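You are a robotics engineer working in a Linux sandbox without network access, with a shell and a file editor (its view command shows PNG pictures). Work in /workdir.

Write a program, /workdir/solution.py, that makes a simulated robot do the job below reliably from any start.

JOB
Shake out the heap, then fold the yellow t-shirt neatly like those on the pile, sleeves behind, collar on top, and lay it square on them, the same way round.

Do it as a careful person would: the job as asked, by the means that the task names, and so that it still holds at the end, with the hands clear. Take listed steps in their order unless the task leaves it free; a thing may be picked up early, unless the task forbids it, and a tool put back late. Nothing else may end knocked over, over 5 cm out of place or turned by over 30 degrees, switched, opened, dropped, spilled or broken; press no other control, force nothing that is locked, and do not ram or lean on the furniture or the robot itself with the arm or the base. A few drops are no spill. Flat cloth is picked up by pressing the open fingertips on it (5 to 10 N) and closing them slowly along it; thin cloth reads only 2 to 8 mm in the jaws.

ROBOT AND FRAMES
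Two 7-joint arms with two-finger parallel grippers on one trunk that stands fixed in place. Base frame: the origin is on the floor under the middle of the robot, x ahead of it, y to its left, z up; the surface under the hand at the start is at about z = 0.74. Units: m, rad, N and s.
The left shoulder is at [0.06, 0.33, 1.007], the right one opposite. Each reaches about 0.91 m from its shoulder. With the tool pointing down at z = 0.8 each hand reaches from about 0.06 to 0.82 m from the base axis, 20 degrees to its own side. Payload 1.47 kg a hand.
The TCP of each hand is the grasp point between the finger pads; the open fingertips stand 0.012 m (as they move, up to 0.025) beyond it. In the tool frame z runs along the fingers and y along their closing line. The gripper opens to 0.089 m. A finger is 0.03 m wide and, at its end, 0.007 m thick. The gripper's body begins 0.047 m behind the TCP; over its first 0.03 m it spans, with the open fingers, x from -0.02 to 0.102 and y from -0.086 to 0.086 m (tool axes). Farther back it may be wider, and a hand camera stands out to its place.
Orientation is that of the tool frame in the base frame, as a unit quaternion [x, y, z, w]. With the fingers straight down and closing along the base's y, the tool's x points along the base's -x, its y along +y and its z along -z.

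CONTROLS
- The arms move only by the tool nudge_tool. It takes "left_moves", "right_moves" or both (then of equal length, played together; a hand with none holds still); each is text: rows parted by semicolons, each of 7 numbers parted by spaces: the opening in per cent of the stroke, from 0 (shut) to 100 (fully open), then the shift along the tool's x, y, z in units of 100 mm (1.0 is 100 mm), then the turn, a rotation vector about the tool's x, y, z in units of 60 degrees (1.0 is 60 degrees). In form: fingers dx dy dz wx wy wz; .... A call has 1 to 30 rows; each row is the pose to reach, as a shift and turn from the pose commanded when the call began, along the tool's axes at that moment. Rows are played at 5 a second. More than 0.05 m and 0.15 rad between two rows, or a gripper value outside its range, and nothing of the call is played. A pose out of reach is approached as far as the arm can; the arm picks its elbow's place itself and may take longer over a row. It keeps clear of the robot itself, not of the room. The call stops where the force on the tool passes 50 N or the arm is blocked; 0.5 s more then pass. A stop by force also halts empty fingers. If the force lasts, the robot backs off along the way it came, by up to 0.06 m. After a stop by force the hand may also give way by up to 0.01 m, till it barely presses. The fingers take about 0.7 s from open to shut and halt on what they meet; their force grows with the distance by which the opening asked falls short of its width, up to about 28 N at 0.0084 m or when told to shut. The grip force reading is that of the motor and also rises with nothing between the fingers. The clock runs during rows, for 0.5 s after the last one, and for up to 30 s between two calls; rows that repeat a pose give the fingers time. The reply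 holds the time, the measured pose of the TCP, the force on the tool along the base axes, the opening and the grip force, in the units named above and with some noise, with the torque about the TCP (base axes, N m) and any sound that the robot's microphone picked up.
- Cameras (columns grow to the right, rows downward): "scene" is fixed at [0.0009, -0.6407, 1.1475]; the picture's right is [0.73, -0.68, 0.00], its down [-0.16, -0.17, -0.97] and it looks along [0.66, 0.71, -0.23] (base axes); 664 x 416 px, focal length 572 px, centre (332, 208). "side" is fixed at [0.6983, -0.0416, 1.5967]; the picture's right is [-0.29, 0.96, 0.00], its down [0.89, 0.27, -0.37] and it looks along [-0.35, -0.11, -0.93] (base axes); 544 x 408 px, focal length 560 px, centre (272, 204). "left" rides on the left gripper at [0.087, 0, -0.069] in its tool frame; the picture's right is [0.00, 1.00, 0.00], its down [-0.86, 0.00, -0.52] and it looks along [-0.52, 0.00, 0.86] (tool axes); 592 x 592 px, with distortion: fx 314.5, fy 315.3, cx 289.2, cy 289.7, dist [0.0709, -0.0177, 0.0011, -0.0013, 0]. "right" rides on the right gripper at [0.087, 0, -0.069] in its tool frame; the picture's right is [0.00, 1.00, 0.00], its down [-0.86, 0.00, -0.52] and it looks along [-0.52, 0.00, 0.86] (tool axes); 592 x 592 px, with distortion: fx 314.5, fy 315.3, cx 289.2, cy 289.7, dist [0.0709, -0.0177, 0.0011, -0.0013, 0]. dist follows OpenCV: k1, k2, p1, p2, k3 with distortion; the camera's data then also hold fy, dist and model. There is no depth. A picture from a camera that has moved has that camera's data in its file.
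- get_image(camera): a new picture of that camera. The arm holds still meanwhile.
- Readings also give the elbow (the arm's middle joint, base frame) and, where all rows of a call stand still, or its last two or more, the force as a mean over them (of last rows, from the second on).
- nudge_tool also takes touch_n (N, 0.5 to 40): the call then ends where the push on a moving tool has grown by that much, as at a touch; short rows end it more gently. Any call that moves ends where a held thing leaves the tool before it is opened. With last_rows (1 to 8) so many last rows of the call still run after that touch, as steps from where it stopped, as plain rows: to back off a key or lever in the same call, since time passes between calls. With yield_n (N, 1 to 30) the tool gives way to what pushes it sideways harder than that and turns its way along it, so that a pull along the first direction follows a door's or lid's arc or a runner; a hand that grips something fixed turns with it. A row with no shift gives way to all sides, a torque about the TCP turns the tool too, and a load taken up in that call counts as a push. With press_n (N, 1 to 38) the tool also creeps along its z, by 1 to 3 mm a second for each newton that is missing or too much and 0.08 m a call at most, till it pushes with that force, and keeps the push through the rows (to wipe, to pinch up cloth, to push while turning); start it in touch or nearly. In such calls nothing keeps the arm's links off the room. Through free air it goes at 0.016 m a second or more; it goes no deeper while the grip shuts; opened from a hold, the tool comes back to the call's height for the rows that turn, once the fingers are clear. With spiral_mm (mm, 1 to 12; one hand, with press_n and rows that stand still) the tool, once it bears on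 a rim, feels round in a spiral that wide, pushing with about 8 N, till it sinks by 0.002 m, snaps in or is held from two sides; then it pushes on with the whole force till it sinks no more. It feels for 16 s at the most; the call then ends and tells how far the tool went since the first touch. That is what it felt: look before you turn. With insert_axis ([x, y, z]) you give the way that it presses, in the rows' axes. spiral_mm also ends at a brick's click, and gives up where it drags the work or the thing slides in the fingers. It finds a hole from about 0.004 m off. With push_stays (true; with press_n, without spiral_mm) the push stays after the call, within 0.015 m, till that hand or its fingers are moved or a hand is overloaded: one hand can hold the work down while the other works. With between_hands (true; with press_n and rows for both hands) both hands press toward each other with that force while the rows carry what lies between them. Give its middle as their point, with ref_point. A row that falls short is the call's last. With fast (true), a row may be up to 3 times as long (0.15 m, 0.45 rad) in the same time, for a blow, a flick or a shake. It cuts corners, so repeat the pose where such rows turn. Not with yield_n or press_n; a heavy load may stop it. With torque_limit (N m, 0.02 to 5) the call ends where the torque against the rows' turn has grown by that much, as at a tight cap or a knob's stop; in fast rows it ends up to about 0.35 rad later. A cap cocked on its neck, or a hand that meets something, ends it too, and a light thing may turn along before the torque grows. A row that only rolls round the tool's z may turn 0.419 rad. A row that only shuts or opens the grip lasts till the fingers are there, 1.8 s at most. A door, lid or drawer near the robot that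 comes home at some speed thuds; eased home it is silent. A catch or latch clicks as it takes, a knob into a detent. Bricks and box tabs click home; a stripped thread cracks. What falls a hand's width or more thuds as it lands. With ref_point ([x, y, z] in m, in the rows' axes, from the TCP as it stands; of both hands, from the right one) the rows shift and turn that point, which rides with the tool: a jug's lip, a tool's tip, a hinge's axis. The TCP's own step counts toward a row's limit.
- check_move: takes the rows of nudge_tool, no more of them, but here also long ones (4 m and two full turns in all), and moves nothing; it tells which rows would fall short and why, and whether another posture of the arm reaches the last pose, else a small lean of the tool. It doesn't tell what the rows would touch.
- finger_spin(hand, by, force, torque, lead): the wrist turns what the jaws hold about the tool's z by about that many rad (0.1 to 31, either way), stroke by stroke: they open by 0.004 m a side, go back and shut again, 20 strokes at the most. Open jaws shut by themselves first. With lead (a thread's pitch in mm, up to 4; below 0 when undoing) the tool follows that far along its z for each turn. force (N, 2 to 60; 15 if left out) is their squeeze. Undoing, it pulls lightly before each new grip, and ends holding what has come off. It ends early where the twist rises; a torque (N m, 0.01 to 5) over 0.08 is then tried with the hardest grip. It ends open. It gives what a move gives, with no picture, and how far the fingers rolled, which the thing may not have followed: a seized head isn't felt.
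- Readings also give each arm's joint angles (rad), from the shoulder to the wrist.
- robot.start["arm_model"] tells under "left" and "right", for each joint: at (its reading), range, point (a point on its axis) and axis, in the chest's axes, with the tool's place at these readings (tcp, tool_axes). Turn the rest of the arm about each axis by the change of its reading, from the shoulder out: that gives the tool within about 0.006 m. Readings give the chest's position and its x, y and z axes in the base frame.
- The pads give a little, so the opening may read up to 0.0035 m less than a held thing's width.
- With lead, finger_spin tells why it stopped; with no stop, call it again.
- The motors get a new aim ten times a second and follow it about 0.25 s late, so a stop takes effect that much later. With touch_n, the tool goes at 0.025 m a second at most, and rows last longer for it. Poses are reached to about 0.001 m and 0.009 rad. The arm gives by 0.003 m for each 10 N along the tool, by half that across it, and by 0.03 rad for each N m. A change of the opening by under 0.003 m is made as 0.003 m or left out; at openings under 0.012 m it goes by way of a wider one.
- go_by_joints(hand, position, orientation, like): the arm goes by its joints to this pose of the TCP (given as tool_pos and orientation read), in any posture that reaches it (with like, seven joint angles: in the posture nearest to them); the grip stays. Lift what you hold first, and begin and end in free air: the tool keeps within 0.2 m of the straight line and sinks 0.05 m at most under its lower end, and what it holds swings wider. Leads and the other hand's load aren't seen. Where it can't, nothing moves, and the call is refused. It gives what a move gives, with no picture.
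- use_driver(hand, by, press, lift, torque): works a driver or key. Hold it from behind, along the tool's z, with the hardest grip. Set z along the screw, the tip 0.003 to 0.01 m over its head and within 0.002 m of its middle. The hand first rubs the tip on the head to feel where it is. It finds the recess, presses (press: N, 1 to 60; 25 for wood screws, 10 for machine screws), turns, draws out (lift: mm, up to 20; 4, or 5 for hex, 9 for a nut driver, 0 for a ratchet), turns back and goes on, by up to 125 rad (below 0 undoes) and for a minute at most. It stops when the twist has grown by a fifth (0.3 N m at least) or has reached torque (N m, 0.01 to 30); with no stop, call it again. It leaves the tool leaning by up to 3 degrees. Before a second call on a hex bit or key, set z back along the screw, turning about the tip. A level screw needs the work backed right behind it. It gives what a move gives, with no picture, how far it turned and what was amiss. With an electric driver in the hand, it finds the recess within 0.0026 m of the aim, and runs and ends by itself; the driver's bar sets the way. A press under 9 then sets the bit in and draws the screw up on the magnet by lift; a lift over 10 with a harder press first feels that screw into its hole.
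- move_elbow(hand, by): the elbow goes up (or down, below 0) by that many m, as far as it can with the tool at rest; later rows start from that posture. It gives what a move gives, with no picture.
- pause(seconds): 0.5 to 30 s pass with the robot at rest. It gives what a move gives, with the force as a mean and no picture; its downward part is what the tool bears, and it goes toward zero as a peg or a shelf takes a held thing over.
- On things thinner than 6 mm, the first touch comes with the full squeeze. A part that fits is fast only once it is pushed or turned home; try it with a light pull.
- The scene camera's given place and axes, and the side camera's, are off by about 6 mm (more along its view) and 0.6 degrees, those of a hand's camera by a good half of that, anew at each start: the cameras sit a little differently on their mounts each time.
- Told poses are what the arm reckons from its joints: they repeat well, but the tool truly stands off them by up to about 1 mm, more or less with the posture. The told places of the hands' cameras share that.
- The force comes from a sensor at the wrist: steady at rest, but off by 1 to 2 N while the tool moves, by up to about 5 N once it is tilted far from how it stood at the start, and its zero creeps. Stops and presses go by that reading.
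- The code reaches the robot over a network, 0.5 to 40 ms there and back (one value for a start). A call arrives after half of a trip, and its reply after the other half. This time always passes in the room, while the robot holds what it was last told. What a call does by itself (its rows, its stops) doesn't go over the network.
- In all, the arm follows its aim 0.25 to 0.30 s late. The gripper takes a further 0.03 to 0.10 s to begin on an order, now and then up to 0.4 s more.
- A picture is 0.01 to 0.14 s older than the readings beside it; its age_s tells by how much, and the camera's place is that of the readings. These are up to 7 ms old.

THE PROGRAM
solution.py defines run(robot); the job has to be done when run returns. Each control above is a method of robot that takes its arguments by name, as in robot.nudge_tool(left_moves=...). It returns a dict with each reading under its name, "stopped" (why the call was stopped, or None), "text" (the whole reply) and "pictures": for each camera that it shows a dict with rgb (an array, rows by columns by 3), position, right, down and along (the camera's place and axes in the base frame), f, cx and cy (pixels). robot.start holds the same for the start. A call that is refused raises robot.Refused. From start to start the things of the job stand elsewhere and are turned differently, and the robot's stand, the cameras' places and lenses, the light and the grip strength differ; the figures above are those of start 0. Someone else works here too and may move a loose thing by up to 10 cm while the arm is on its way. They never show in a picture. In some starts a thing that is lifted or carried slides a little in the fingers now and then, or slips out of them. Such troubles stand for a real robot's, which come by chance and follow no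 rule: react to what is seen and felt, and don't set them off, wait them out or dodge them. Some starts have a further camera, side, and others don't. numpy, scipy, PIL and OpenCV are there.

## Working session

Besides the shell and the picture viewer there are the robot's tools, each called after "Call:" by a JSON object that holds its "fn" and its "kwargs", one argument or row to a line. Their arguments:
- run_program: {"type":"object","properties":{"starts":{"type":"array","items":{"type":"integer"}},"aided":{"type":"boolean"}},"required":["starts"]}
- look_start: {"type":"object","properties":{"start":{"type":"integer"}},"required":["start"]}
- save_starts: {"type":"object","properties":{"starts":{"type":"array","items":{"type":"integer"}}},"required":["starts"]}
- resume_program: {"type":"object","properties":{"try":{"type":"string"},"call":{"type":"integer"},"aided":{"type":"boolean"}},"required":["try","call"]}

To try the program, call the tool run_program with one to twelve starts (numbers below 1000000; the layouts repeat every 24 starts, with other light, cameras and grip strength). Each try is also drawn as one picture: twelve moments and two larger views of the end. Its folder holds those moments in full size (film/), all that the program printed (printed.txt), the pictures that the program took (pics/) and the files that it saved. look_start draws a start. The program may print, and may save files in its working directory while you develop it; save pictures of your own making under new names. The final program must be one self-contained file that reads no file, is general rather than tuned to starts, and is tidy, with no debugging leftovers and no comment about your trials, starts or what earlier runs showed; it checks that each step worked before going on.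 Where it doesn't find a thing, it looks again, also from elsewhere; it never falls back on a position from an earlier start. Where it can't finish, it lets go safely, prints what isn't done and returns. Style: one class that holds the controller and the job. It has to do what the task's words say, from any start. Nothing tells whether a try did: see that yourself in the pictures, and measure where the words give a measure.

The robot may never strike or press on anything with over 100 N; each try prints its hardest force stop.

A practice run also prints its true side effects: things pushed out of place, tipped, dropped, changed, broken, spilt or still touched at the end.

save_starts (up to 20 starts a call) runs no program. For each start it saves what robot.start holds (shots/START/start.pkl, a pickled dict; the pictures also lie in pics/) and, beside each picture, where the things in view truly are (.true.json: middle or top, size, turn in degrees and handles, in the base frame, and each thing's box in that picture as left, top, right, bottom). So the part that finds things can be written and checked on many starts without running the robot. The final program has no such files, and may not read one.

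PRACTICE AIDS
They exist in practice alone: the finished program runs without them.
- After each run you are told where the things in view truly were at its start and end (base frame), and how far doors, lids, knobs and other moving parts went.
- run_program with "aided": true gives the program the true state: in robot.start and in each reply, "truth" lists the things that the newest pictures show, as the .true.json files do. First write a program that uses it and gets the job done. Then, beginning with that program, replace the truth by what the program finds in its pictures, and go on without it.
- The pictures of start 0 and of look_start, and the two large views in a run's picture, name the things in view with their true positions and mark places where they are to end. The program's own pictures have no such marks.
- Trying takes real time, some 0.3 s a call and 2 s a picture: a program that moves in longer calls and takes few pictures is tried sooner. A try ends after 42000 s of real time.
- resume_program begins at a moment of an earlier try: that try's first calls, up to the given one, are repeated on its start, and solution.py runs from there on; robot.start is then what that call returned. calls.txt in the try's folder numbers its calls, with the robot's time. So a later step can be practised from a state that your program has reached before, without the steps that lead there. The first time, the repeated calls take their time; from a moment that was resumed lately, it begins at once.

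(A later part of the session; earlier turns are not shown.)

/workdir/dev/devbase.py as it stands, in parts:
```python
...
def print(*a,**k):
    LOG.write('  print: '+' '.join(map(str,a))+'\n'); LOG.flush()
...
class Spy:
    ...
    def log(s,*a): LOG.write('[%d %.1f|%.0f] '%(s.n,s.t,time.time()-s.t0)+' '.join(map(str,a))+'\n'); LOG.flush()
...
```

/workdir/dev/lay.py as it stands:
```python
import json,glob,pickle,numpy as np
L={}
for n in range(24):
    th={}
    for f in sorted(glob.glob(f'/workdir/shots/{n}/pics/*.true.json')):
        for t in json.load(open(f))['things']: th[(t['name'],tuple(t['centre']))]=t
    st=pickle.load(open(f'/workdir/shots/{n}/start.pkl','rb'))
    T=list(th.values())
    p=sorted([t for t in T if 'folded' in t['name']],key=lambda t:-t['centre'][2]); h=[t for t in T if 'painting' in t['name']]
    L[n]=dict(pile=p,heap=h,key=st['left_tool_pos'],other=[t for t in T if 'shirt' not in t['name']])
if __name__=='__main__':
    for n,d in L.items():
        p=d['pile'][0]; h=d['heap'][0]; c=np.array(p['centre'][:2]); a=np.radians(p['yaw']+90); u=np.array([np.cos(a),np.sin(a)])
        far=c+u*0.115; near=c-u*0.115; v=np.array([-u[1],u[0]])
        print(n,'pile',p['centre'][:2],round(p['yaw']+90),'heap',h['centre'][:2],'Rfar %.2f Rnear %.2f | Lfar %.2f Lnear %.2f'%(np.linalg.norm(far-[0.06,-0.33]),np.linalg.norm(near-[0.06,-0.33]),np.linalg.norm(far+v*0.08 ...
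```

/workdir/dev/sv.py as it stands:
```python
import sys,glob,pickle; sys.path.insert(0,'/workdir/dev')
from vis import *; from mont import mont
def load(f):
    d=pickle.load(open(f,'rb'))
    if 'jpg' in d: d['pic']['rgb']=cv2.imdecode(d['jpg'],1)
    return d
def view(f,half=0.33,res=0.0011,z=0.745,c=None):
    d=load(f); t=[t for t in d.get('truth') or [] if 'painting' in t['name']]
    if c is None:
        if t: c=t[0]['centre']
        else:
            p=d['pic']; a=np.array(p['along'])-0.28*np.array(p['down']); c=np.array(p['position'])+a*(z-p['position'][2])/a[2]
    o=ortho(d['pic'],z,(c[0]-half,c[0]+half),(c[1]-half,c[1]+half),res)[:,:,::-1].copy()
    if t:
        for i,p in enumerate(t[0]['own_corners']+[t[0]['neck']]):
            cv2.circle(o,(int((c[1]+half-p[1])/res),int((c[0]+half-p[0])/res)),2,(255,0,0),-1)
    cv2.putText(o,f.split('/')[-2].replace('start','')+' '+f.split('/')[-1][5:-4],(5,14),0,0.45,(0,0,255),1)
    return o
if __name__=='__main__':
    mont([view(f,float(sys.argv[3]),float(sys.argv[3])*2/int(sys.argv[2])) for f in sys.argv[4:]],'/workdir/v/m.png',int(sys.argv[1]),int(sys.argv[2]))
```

```bash
cd /workdir && n=$(grep -n "print: shoulders" runs/024_start214/log.txt | head -1 | cut -d: -f1); sed -n "$((n-1)),\$p" runs/024_start214/log.txt | grep -v "go_by\|fast" | cut -c1-260 | head -52; cat dev/st2.py | head -40
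```

```text
  print: place namespace(origin=array([0.31737667, 0.07793997]), up=array([ 0.99674863, -0.08057401]), half=np.float64(0.0925), length=np.float64(0.44200000000000006)) namespace(origin=array([0.31737667, 0.07793997]), up=array([ 0.99674863, -0.08057401]))
  print: shoulders namespace(origin=array([0.31738416, 0.07800482]), up=array([ 0.99635628, -0.08528866]), half=np.float64(0.093), length=np.float64(0.442))
  print: sgrip left 0 spot [0.406 0.059] lean -0.24 turn 0.45 dist 0.70 
  print: sgrip right 0 spot [0.406 -0.050] lean 0.34 turn -0.30 dist 0.73 
[111 209.8|2655]   . nudge 3  L[0.750 0.120 0.785] F[-0.3, 0.2, -0.1] g0.0548/0 q(0.2 1.1 0.1 0.9 0.2 1.1 2.1) R[0.740 -0.029 0.784] F[0.2, 0.1, 0.6] g0.0548/0 q(0.3 1.1 0.1 0.9 0.2 1.0 2.2)
[112 211.1|2679]   . nudge 4 {'press_n': 7} L[0.750 0.117 0.773] F[-0.3, 0.3, 0.2] g0.0548/0 q(0.2 1.1 0.1 0.9 0.2 1.1 2.1) R[0.740 -0.025 0.772] F[0.4, -0.1, 0.8] g0.0548/0 q(0.3 1.2 0.1 0.9 0.2 1.0 2.2)
[113 212.5|2704]   . nudge 4 {'press_n': 7} L[0.752 0.116 0.767] F[-0.9, 2.5, 5.7] g0.0557/1 q(0.2 1.1 0.1 0.9 0.2 1.1 2.1) R[0.742 -0.022 0.768] F[-0.9, -2.2, 5.8] g0.0557/1 q(0.3 1.2 0.1 0.8 0.2 1.0 2.2)
[114 215.5|2782]   . nudge 12 {'press_n': 7} L[0.730 0.106 0.771] F[1.3, 0.6, 5.7] g0.0035/10 q(0.2 1.0 0.1 1.1 0.2 1.0 2.1) R[0.721 -0.012 0.771] F[1.8, -0.6, 6.8] g0.0035/8 q(0.3 1.1 0.1 1.0 0.2 0.9 2.2)
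[115 221.2|2949]   . nudge 22  L[0.281 0.144 0.780] F[0.1, -0.2, 1.0] g0.0035/10 q(0.4 -0.2 0.3 2.9 0.4 0.4 1.8) R[0.272 0.029 0.780] F[0.6, 0.2, 1.4] g0.0035/6 q(0.8 0.2 0.2 2.5 0.0 0.4 2.5)
[116 223.1|3001]   . nudge 4  L[0.256 0.147 0.830] F[-0.1, 0.4, 0.1] g0.0288/0 q(0.4 -0.5 0.3 3.0 0.4 0.7 1.9) R[0.247 0.031 0.831] F[0.0, -0.1, 0.6] g0.0284/0 q(0.8 -0.0 0.3 2.5 0.1 0.6 2.5)
[121 230.6|3020]   pic left half [0.312 0.061 0.755 0.302 0.107 0.750 0.385 0.104 0.753 0.395 0.020 0.767] [0.266 0.086 0.742] 0.28 0.785 [0.263 0.017 0.467 -0.027 0.481 0.170 0.271 0.162]
  print: packet namespace(origin=array([0.48542212, 0.07035613]), up=array([-0.99404238,  0.10899426]), half=np.float64(0.0985), length=np.float64(0.219))
[125 239.1|3047]   . nudge 5  R[0.378 0.082 0.784] F[-0.4, -0.1, 0.7] g0.0889/0 q(0.9 0.4 0.1 2.0 -0.0 0.7 -2.1)
[126 240.4|3086]   . nudge 4 {'press_n': 3.5} R[0.379 0.082 0.780] F[0.1, -0.6, 0.9] g0.0889/0 q(0.9 0.4 0.1 2.0 -0.0 0.7 -2.1)
[127 241.8|3123]   . nudge 4 {'press_n': 3.5} R[0.379 0.082 0.778] F[0.0, -0.1, 1.0] g0.0889/0 q(0.9 0.5 0.1 2.0 -0.0 0.7 -2.1)
[128 243.1|3161]   . nudge 4 {'press_n': 3.5} R[0.378 0.083 0.775] F[0.1, -0.2, 1.4] g0.0889/0 q(0.9 0.5 0.1 2.0 -0.0 0.7 -2.1)
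[129 244.5|3201]   . nudge 4 {'press_n': 3.5} R[0.378 0.082 0.772] F[0.0, 0.0, 1.3] g0.0889/1 q(0.9 0.5 0.1 2.0 -0.0 0.6 -2.1)
[130 245.8|3240]   . nudge 4 {'press_n': 3.5} R[0.378 0.083 0.770] F[-0.1, -0.3, 2.0] g0.0889/0 q(0.9 0.5 0.1 2.0 -0.0 0.6 -2.1)
[131 247.2|3286]   . nudge 4 {'press_n': 3.5} R[0.378 0.082 0.769] F[-0.2, -0.2, 2.4] g0.0889/0 q(0.9 0.5 0.1 2.0 -0.0 0.6 -2.1)
[132 251.8|3450]   . nudge 20 {'press_n': 3.5} R[0.428 0.072 0.763] F[-0.3, -0.4, 3.1] g0.0889/0 q(1.2 0.6 -0.4 1.9 0.3 0.7 0.3)
[133 253.1|3492]   . nudge 4 {'press_n': 3.5} R[0.438 0.070 0.765] F[-0.6, -0.2, 1.6] g0.0889/0 q(1.3 0.6 -0.5 1.9 0.4 0.7 0.7)
[134 254.4|3524]   . nudge 3  R[0.437 0.070 0.824] F[-0.2, -0.2, 0.4] g0.0889/0 q(1.3 0.5 -0.5 1.9 0.3 0.9 0.8)
[139 261.7|3541]   pic left turned [0.483 0.131 0.757 0.519 0.099 0.753 0.445 0.057 0.753 0.394 0.117 0.763] [0.538 0.129 0.742] 0.27 0.78 [0.314 0.123 0.402 -0.054 0.570 0.058 0.504 0.190]
  print: packet namespace(origin=array([0.35259507, 0.03182993]), up=array([0.87364815, 0.48655822]), half=np.float64(0.096), length=np.float64(0.223))
[142 265.4|3554]   . nudge 5  L[0.447 0.085 0.785] F[-0.3, 0.4, 0.3] g0.0889/0 q(0.6 0.3 -0.1 2.3 0.0 0.6 1.1)
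[143 266.8|3582]   . nudge 4 {'press_n': 3.5} L[0.447 0.085 0.779] F[-0.5, 0.5, 0.1] g0.0889/0 q(0.6 0.3 -0.1 2.3 0.0 0.6 1.1)
[144 268.2|3616]   . nudge 4 {'press_n': 3.5} L[0.447 0.085 0.773] F[-0.4, 0.5, 0.7] g0.0889/0 q(0.6 0.3 -0.1 2.3 0.0 0.5 1.1)
[145 269.5|3654]   . nudge 4 {'press_n': 3.5} L[0.447 0.085 0.769] F[-0.6, 0.8, 1.2] g0.0889/0 q(0.6 0.3 -0.1 2.3 0.0 0.5 1.1)
[146 270.9|3695]   . nudge 4 {'press_n': 3.5} L[0.447 0.085 0.767] F[-0.5, 0.7, 2.2] g0.0889/0 q(0.6 0.3 -0.1 2.3 0.0 0.5 1.1)
[147 272.2|3741]   . nudge 4 {'press_n': 3.5} L[0.447 0.085 0.766] F[-0.6, 0.7, 2.9] g0.0889/1 q(0.6 0.3 -0.1 2.3 0.0 0.5 1.1)
[148 273.8|3803]   . nudge 5 {'press_n': 3.5} L[0.437 0.071 0.764] F[-0.8, 1.2, 3.5] g0.0889/0 q(0.5 0.3 0.1 2.3 -0.0 0.5 0.5)
[149 274.9|3835]   . nudge 3  L[0.437 0.070 0.824] F[-0.3, 0.6, -0.2] g0.0889/0 q(0.5 0.2 0.1 2.3 -0.0 0.7 0.5)
[153 278.9|3845]   pic left turned [0.493 0.099 0.757 0.513 0.055 0.754 0.428 0.049 0.752 0.407 0.124 0.762] [0.542 0.074 0.742] 0.27 0.78 [0.336 0.162 0.342 -0.033 0.542 -0.004 0.530 0.149]
  print: packet namespace(origin=array([0.33270851, 0.0638495 ]), up=array([0.996996  , 0.07745303]), half=np.float64(0.096), length=np.float64(0.222))
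[157 286.3|3861]   pic right pile [0.493 0.099 0.757 0.513 0.055 0.754 0.428 0.049 0.752 0.407 0.124 0.762] [0.542 0.074 0.742] 0.27 0.78 [0.336 0.162 0.342 -0.033 0.542 -0.004 0.530 0.149] [0.765 -0.224 0.771 -91.000] [0.775 -0.222 0.750 -94.000]
  print: sides (namespace(origin=array([0.33270851, 0.0638495 ]), up=array([0.996996  , 0.07745303]), half=np.float64(0.096), length=np.float64(0.222)), np.float64(0.111), 0)
[161 292.7|3879]   . nudge 3  L[0.435 0.168 0.784] F[-0.2, 0.3, -0.3] g0.0581/0 q(-0.1 0.1 0.5 2.5 0.8 0.4 -0.3) R[0.451 -0.022 0.785] F[0.2, 0.0, 0.8] g0.0581/0 q(0.2 0.4 0.4 2.3 0.5 0.4 0.0)
[162 294.1|3905]   . nudge 4 {'press_n': 7} L[0.435 0.163 0.773] F[-0.4, 0.4, 0.2] g0.0581/0 q(-0.1 0.2 0.5 2.5 0.8 0.4 -0.3) R[0.451 -0.019 0.775] F[-0.2, -0.4, 0.8] g0.0581/0 q(0.2 0.4 0.4 2.3 0.5 0.4 0.0)
[163 295.4|3934]   . nudge 4 {'press_n': 7} L[0.436 0.164 0.772] F[-2.0, 3.2, 6.0] g0.0583/1 q(-0.1 0.2 0.5 2.5 0.8 0.4 -0.3) R[0.451 -0.018 0.772] F[-2.0, -3.1, 6.0] g0.0583/2 q(0.2 0.4 0.4 2.3 0.5 0.4 0.0)
[164 299.1|4069]   . nudge 13 {'press_n': 7} L[0.439 0.136 0.772] F[-0.1, 3.0, 6.9] g0.0079/28 q(-0.1 0.2 0.5 2.5 0.8 0.3 -0.2) R[0.450 0.010 0.770] F[0.2, -2.8, 5.8] g0.0073/14 q(0.3 0.4 0.4 2.2 0.5 0.3 0.1)
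  print: shift 0.0
[165 301.3|4158]   . nudge 8  L[0.377 0.142 0.943] F[-0.4, 0.0, -0.3] g0.0077/27 q(-0.1 -0.6 0.5 2.7 0.8 0.8 -0.1) R[0.389 -0.007 0.943] F[-0.2, 0.2, 0.1] g0.0068/12 q(0.2 -0.2 0.5 2.5 0.6 0.6 0.2)
[166 304.5|4290]   . nudge 13  L[0.676 -0.146 0.930] F[-0.2, 0.3, -0.1] g0.0077/26 q(0.4 1.0 0.5 0.9 -0.3 1.0 0.7) R[0.676 -0.293 0.930] F[0.1, 0.2, 0.5] g0.0068/12 q(-0.1 0.4 0.1 1.7 0.4 0.9 -0.3)
[167 304.5|4292]   pic scene hang [0.735 -0.193 0.899 0.748 -0.246 0.898 0.667 -0.242 0.883 0.650 -0.165 0.899] [0.775 -0.230 0.880] 0.23 0.939 [0.589 -0.316 0.766 -0.311 0.790 -0.177 0.593 -0.120]
[168 306.9|4390]   . nudge 9  L[0.752 -0.144 0.818] F[-1.5, -0.1, 1.5] g0.0073/26 q(0.3 1.3 0.5 0.8 -0.3 0.5 0.5) R[0.756 -0.294 0.820] F[-0.3, -0.1, 1.9] g0.0068/12 q(-0.1 0.8 0.1 1.3 0.4 0.8 -0.3)
[169 308.8|4431]   . nudge 5  L[0.753 -0.115 0.867] F[-0.5, 0.4, 0.1] g0.0352/0 q(0.2 1.1 0.6 1.0 -0.3 0.5 0.6) R[0.757 -0.323 0.870] F[0.3, -0.3, 0.5] g0.0356/0 q(-0.2 0.8 0.1 1.3 0.4 1.0 -0.3)
[173 313.4|4438]   pic right end [0.818 -0.190 0.798 0.825 -0.245 0.795 0.742 -0.242 0.794 0.728 -0.169 0.802] [0.852 -0.227 0.783] 0.27 0.827 [0.652 -0.316 0.849 -0.309 0.849 -0.148 0.667 -0.119] [0.765 -0.224 0.771 -91.000] [0.775 -0.222 0.750 -94.000]
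  print: square True
[174 313.4|4439]   pic scene end [0.818 -0.190 0.798 0.825 -0.245 0.795 0.742 -0.242 0.794 0.728 -0.169 0.802] [0.852 -0.227 0.783] 0.27 0.827 [0.652 -0.316 0.849 -0.309 0.849 -0.148 0.667 -0.119] [0.765 -0.224 0.771 -91.000] [0.775 -0.222 0.750 -94.000]
  print: {'left': np.complex128(-0.0021424250192258396+0.0037219043671289954j), 'right': np.complex128(0.008091977346073108+0.0030667870337305904j)} namespace(centre=array([ 0.76304412, -0.21982925]), up=array([ 0.99989796, -0.01428523]), width=np.float64(0.17
[177 317.9|4445]   pic scene end [0.818 -0.190 0.798 0.825 -0.245 0.795 0.742 -0.242 0.794 0.728 -0.169 0.802] [0.852 -0.227 0.783] 0.27 0.827 [0.652 -0.316 0.849 -0.309 0.849 -0.148 0.667 -0.119]
[177 317.9|4445] end
# usage: st2.py run px half tags(comma; last shot of each, or tag#k) starts...  -> one row per start
import sys,glob,re; sys.path.insert(0,'/workdir/dev')
from sv import *
run,px,half,tags=sys.argv[1],int(sys.argv[2]),float(sys.argv[3]),sys.argv[4].split(',')
cols=int(sys.argv[5])
ds=[f'/workdir/runs/{run}_start{n}' for n in sys.argv[6:]] or sorted(glob.glob(f'/workdir/runs/{run}_*'),key=lambda d:int(re.findall(r'\d+$',d)[0]))
ims=[]
for d in ds:
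    for t in tags:
        t,_,k=t.partition('#'); fs=[f for f in sorted(glob.glob(d+'/shot*_%s.pkl'%t)) if 'scene' not in f and '_side_' not in f]
        if len(fs)<=int(k or 0): ims.append(np.zeros((px,px,3),np.uint8)); continue
        f=fs[int(k or -1)]; q=load(f); c=None
        tr=[t for t in q.get('truth') or [] if 'painting' in t['name']]
        if tr: P=np.array(tr[0]['own_corners']+[tr[0]['neck']]); c=(P.min(0)+P.max(0))/2 if half>0.22 else tr[0]['centre']
        elif q.get('focus') is not None: c=q['focus']
        ims.append(view(f,half,2*half/px,0.795 if t=='end' else 0.745,c))
mont(ims,'/workdir/v/m.png',cols,px)
```

```bash
cd /workdir && FIRST=1 python3 dev/z2.py 024 440 4 end | tail -15
```

```text
{'name': 'yellow painting t-shirt', 'centre': [0.637, -0.315, 0.795], 'corners': [[0.53, -0.388, 0.782], [0.724, -0.428, 0.784], [0.761, -0.253, 0.786], [0.562, -0.206, 0.802]], 'top_z': 0.82, 'own_corners': [[0.709, -0.302, 0.797], [0.707, -0.354, 0.792], [0.643, -0.344, 0.799], [0.643, -0.302, 0.793]], 'lies_open': 0.28, 'neck': [0.749, -0.338, 0.783]} {'name': 'folded yellow t-shirt', 'centre': [0.646, -0.321, 0.771], 'size': [0.189, 0.229, 0.021], 'yaw': -99.0, 'tilt': 0, 'foot_top_z': [0.761, 0.782]}
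```

View /workdir/v/m.png

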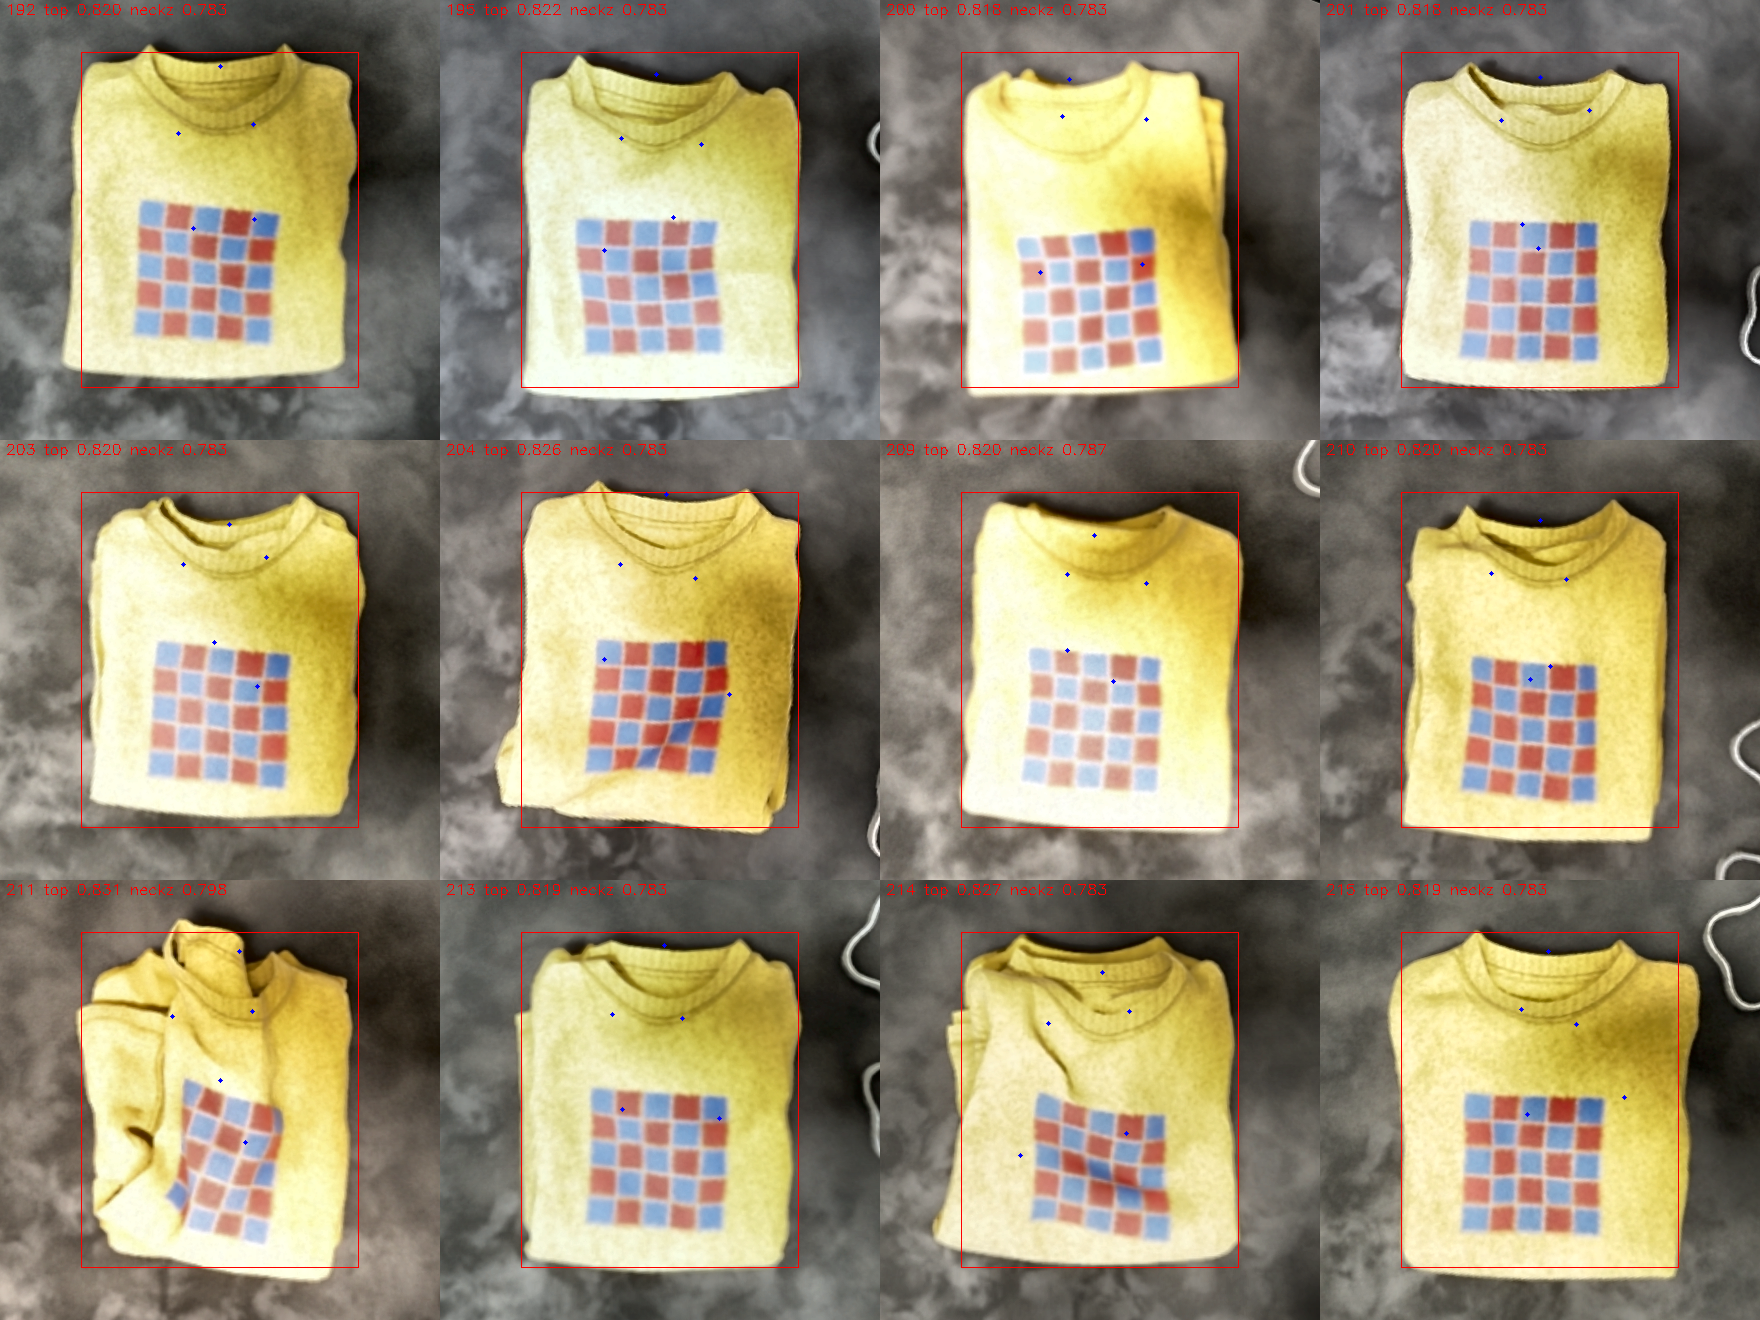

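```bash
cd /workdir && python3 dev/st2.py 024 300 0.17 'half#0,turned#0' 6 && cp v/m.png v/a.png && python3 dev/st2.py 023 300 0.17 'half#0,turned#0' 6 && cp v/m.png v/b.png; cat > dev/c2.py <<'E'
import re,glob,sys,numpy as np
for f in sorted(glob.glob('runs/02[34]_*/log.txt')):
    L=open(f).read().split('\n'); i=[k for k,l in enumerate(L) if 'pic left half' in l]
    if not i: continue
    j=[k for k,l in enumerate(L) if 'pic left turned' in l and k>i[0]]
    seg=L[i[0]:j[0]+2]
    pk=[re.search(r'origin=array\(\[ *(\S+) *, *(\S+) *\]\), up=array\(\[ *(\S+) *, *(\S+) *\]\), half=np.float64\((\S+)\), length=np.float64\((\S+)\)\)',l) for l in seg if 'print: packet' in l]
    pk=[[float(x) for x in m.groups()] for m in pk if m]
    pr=[re.search(r"nudge (\d+) \{'press_n': 3.5\} (.)\[(\S+) (\S+) (\S+)\] F\[(\S+), (\S+), (\S+)\].*q\(.* (\S+)\)",l) for l in seg]
    pr=[m for m in pr if m]
    print(f[5:17],' '.join('(%.2f %.2f %4.0f w%.3f l%.3f)'%(p[0],p[1],np.degrees(np.arctan2(p[3],p[2])),2*p[4],p[5]) for p in pk),pr[0][2],' '.join('%s:%s/%s'%(m[1],m[5][2:],m[8]) for m in pr[-4:]),'q7',pr[0][9],pr[-1][9],'move %.2f'%np.hypot(float(pr[0][3])-float(pr[-1][3]),float(pr[0][4])-float(pr[-1][4])))
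E
python3 dev/c2.py
```

```text
023_start168 (0.51 0.08 -176 w0.181 l0.211) (0.35 0.07   -2 w0.183 l0.214) R 4:766/1.3 4:765/3.1 20:762/3.6 4:763/3.5 q7 1.0 -2.0 move 0.05
023_start171 (0.51 0.21  167 w0.179 l0.219) (0.34 0.23    3 w0.184 l0.221) L 4:767/1.7 4:766/2.3 21:763/3.1 2:764/2.5 q7 0.8 -2.2 move 0.05
023_start176 (0.50 0.38  160 w0.187 l0.227) (0.34 0.38  -15 w0.185 l0.226) L 4:765/2.0 4:764/2.8 21:762/3.3 4:762/3.2 q7 2.2 -0.4 move 0.08
023_start177 (0.48 0.11 -176 w0.182 l0.223) (0.31 0.10   -1 w0.181 l0.224) R 4:763/2.2 4:762/3.1 20:761/4.2 4:761/4.1 q7 1.0 -2.0 move 0.06
023_start179 (0.51 0.15  169 w0.187 l0.223) (0.38 0.15    3 w0.189 l0.221) L 4:766/1.7 4:765/2.4 20:763/3.4 3:764/2.4 q7 0.8 -2.1 move 0.09
023_start180 (0.50 -0.04 -178 w0.187 l0.219) (0.34 -0.03   -7 w0.184 l0.214) L 4:767/1.9 4:766/2.6 21:764/3.8 4:764/3.4 q7 -2.2 0.7 move 0.05
023_start185 (0.51 0.12 -179 w0.185 l0.220) (0.34 0.12  -11 w0.185 l0.217) R 4:767/2.2 4:766/2.9 21:764/3.4 4:764/3.2 q7 1.0 -2.0 move 0.04
023_start186 (0.50 0.15  173 w0.178 l0.221) (0.31 0.16    2 w0.179 l0.218) R 4:765/1.9 4:764/2.8 21:763/3.9 3:762/3.2 q7 -2.0 0.8 move 0.04
023_start187 (0.53 0.18  170 w0.191 l0.218) (0.37 0.19    7 w0.193 l0.214) L 4:767/2.0 4:766/3.1 21:764/4.2 3:765/2.7 q7 0.8 -2.1 move 0.05
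023_start189 (0.52 0.11  174 w0.184 l0.218) (0.34 0.10   10 w0.186 l0.218) L 4:768/1.2 4:767/2.3 21:763/3.4 3:764/2.3 q7 0.9 -2.1 move 0.04
023_start190 (0.51 0.14  176 w0.188 l0.212) (0.34 0.15   -6 w0.188 l0.215) R 4:764/2.0 4:763/2.8 20:762/3.2 4:762/3.4 q7 1.0 -1.9 move 0.05
023_start191 (0.54 0.05 -179 w0.191 l0.226) (0.36 0.05    0 w0.192 l0.231) L 4:766/1.6 4:764/2.5 21:763/3.3 4:763/2.9 q7 -2.3 0.7 move 0.05
024_start192 (0.50 0.06  177 w0.189 l0.234) (0.35 0.06    5 w0.188 l0.230) R 4:766/1.7 4:764/2.6 21:763/3.2 4:762/3.1 q7 -2.2 0.7 move 0.06
024_start195 (0.48 0.21  167 w0.183 l0.230) (0.33 0.23    5 w0.184 l0.237) L 4:768/1.8 4:767/2.4 21:765/3.4 2:766/2.9 q7 0.7 -1.8 move 0.06
024_start200 (0.47 0.38  155 w0.180 l0.221) (0.33 0.43  -31 w0.181 l0.226) L 4:767/1.7 4:766/2.3 21:763/3.3 4:764/2.6 q7 -1.0 2.2 move 0.08
024_start201 (0.50 0.12 -179 w0.187 l0.234) (0.34 0.11   -2 w0.183 l0.234) R 4:764/1.9 4:763/2.6 21:762/2.9 4:762/3.1 q7 1.0 -2.0 move 0.05
024_start203 (0.48 0.16  176 w0.187 l0.214) (0.32 0.16    4 w0.187 l0.232) R 4:764/2.1 4:764/3.2 20:762/3.9 4:762/3.6 q7 -2.0 0.8 move 0.06
024_start204 (0.49 -0.04 -179 w0.187 l0.235) (0.34 -0.04   -6 w0.187 l0.233) L 4:766/2.1 4:765/2.7 21:764/3.3 4:765/2.7 q7 -2.2 0.7 move 0.06
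024_start209 (0.50 0.10  180 w0.181 l0.226) (0.35 0.10    1 w0.181 l0.232) R 4:766/1.6 4:764/2.3 21:762/3.1 4:763/3.1 q7 -2.2 0.7 move 0.06
024_start210 (0.48 0.16  177 w0.179 l0.238) (0.33 0.17   -0 w0.179 l0.236) R 4:765/0.9 4:763/2.5 20:762/3.3 4:761/3.7 q7 -2.0 0.8 move 0.06
024_start211 (0.50 0.15 -173 w0.193 l0.195) (0.38 0.24  -21 w0.190 l0.218) L 4:766/2.1 4:765/3.1 21:763/3.4 3:763/3.1 q7 -2.2 0.6 move 0.10
024_start213 (0.50 0.11  177 w0.189 l0.226) (0.34 0.11    3 w0.189 l0.230) R 4:768/1.6 4:766/2.4 21:764/3.2 4:764/3.7 q7 -2.1 0.7 move 0.06
024_start214 (0.49 0.07  174 w0.197 l0.219) (0.35 0.03   29 w0.192 l0.223) R 4:770/2.0 4:769/2.4 20:763/3.1 4:765/1.6 q7 -2.1 0.7 move 0.06
024_start215 (0.51 0.03  180 w0.199 l0.203) (0.37 0.05    2 w0.199 l0.242) L 4:768/2.1 4:766/3.5 21:765/3.2 4:766/3.1 q7 1.1 -2.0 move 0.07
```

View /workdir/v/a.png

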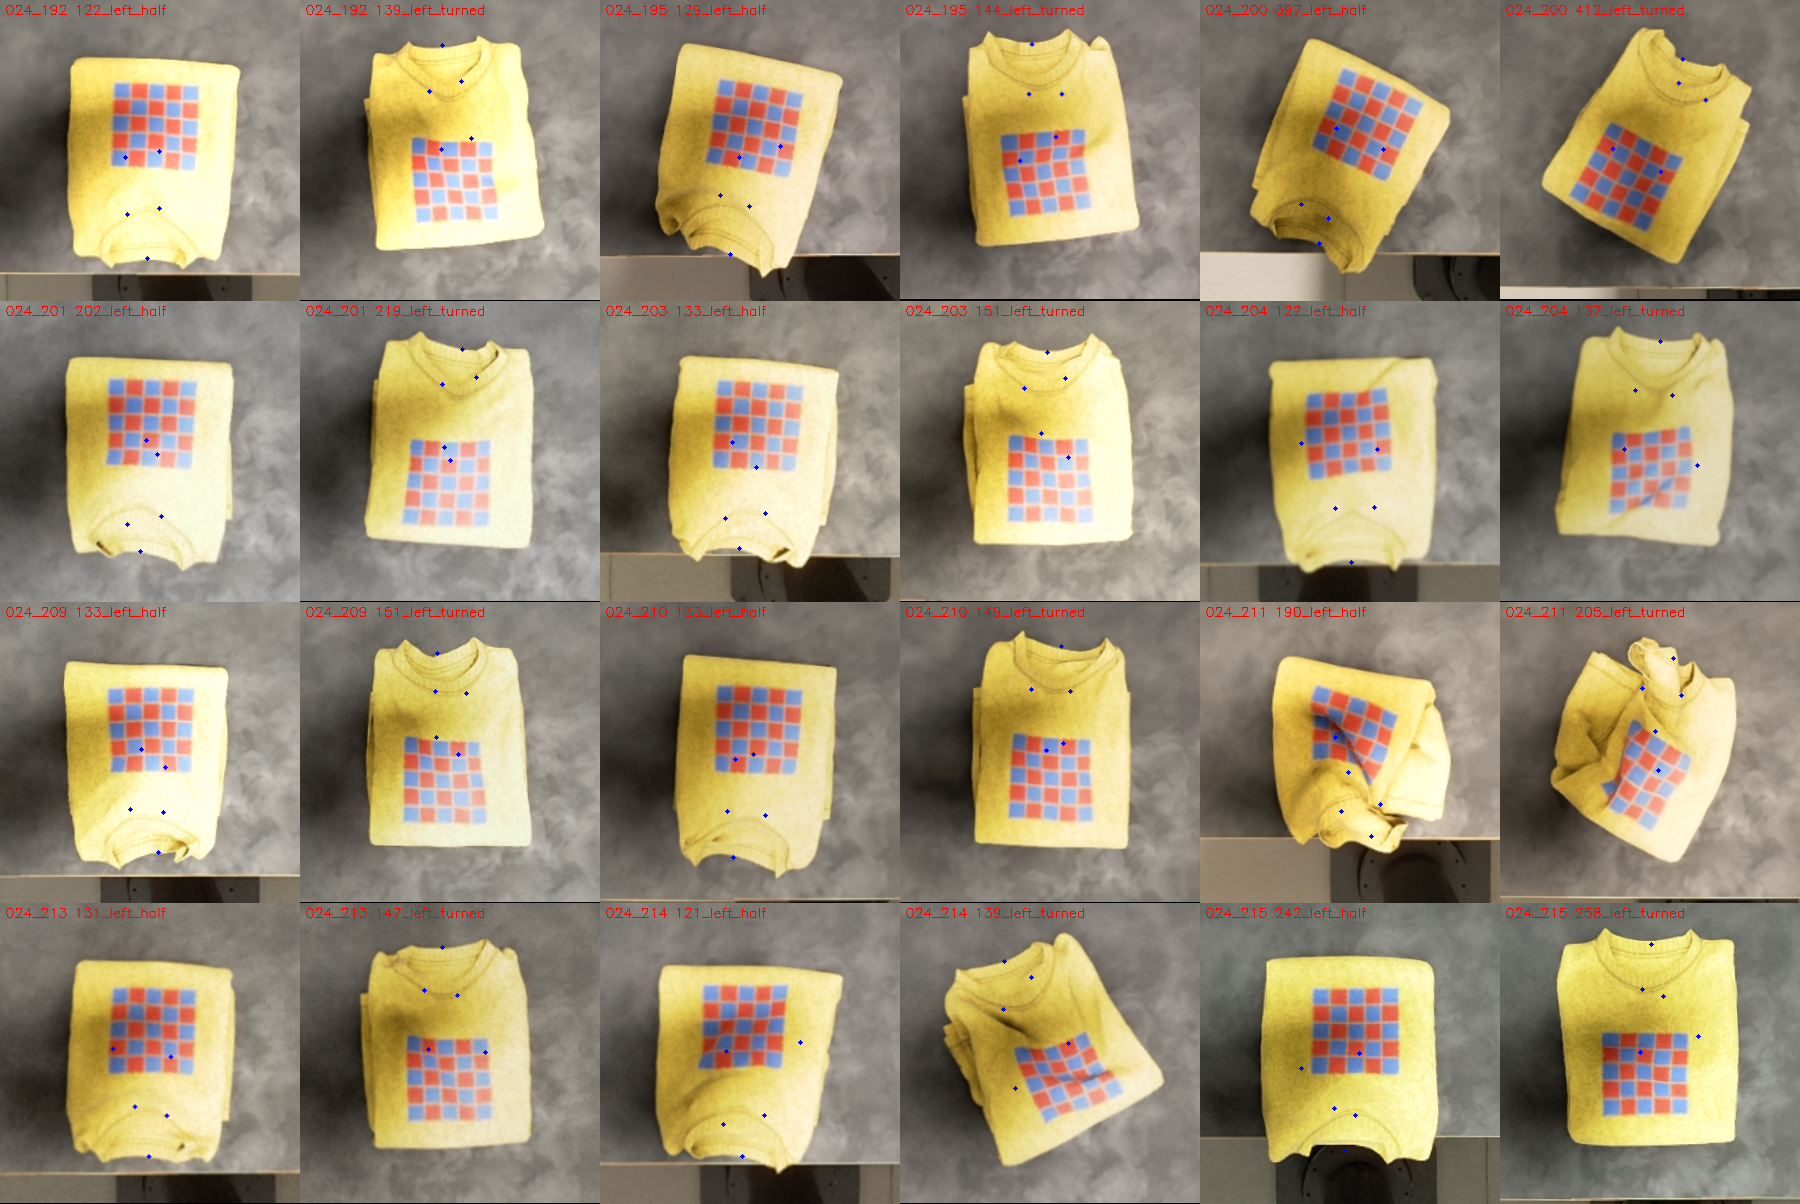

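```bash
cd /workdir && cat dev/sv.py; sed -n 1,30p dev/z2.py; grep -c . dev/fake.py
```

```text
import sys,glob,pickle; sys.path.insert(0,'/workdir/dev')
from vis import *; from mont import mont
def load(f):
    d=pickle.load(open(f,'rb'))
    if 'jpg' in d: d['pic']['rgb']=cv2.imdecode(d['jpg'],1)
    return d
def view(f,half=0.33,res=0.0011,z=0.745,c=None):
    d=load(f); t=[t for t in d.get('truth') or [] if 'painting' in t['name']]
    if c is None:
        if t: c=t[0]['centre']
        else:
            p=d['pic']; a=np.array(p['along'])-0.28*np.array(p['down']); c=np.array(p['position'])+a*(z-p['position'][2])/a[2]
    o=ortho(d['pic'],z,(c[0]-half,c[0]+half),(c[1]-half,c[1]+half),res)[:,:,::-1].copy()
    if t:
        for i,p in enumerate(t[0]['own_corners']+[t[0]['neck']]):
            cv2.circle(o,(int((c[1]+half-p[1])/res),int((c[0]+half-p[0])/res)),2,(255,0,0),-1)
    cv2.putText(o,f.split('/')[-2].replace('start','')+' '+f.split('/')[-1][5:-4],(5,14),0,0.45,(0,0,255),1)
    return o
if __name__=='__main__':
    mont([view(f,float(sys.argv[3]),float(sys.argv[3])*2/int(sys.argv[2])) for f in sys.argv[4:]],'/workdir/v/m.png',int(sys.argv[1]),int(sys.argv[2]))
# end states, turned so that the pile's collar is up, with the pile's true outline
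import sys,glob,re; sys.path.insert(0,'/workdir/dev')
from sv import *
run=sys.argv[1]; px=int(sys.argv[2]); cols=int(sys.argv[3]); tag=sys.argv[4]; ims=[]
ns=sys.argv[5:] or sorted((re.findall(r'\d+$',d)[0] for d in glob.glob(f'/workdir/runs/{run}_*')),key=int)
for n in ns:
    fs=sorted(glob.glob(f'/workdir/runs/{run}_start{n}/shot*right_{tag}.pkl'))
    if not fs: continue
    q=load(fs[-1 if tag=='end' and len(sys.argv)>1 and run.isdigit() and not __import__('os').environ.get('FIRST') else 0]); pl=max((t for t in q['truth'] if 'folded' in t['name']),key=lambda t:t['centre'][2]); c=pl['centre']; a=pl['yaw']+90
    R=0.22; res=0.3/px; o=ortho(q['pic'],0.795,(c[0]-R,c[0]+R),(c[1]-R,c[1]+R),res)[:,:,::-1].copy(); m=o.shape[0]/2
    M=cv2.getRotationMatrix2D((m,m),-a,1); M[:,2]+=px/2-m; o=cv2.warpAffine(o,M,(px,px),flags=cv2.INTER_CUBIC)
    g=cv2.cvtColor(o,cv2.COLOR_BGR2LAB); g[...,0]=cv2.createCLAHE(1.5,(3,3)).apply(g[...,0]); o=cv2.cvtColor(g,cv2.COLOR_LAB2BGR)
    w,h=0.0945/res,0.1145/res; cv2.rectangle(o,(int(px/2-w),int(px/2-h)),(int(px/2+w),int(px/2+h)),(0,0,255),1)
    t=[t for t in q['truth'] if 'painting' in t['name']][0]; u=np.array([np.cos(np.radians(a)),np.sin(np.radians(a))])
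    for p in t['own_corners']+[t['neck']]:
        d=np.array(p[:2])-c[:2]; cv2.circle(o,(int(px/2-(d@[-u[1],u[0]])/res),int(px/2-d@u/res)),2,(255,0,0),-1)
    cv2.putText(o,'%s top %.3f neckz %.3f'%(n,t['top_z'],t['neck'][2]),(5,14),0,0.5,(0,0,255),1); ims.append(o)
    if n==ns[0]: print(t,pl)
mont(ims,'/workdir/v/m.png',cols,px)
70
```

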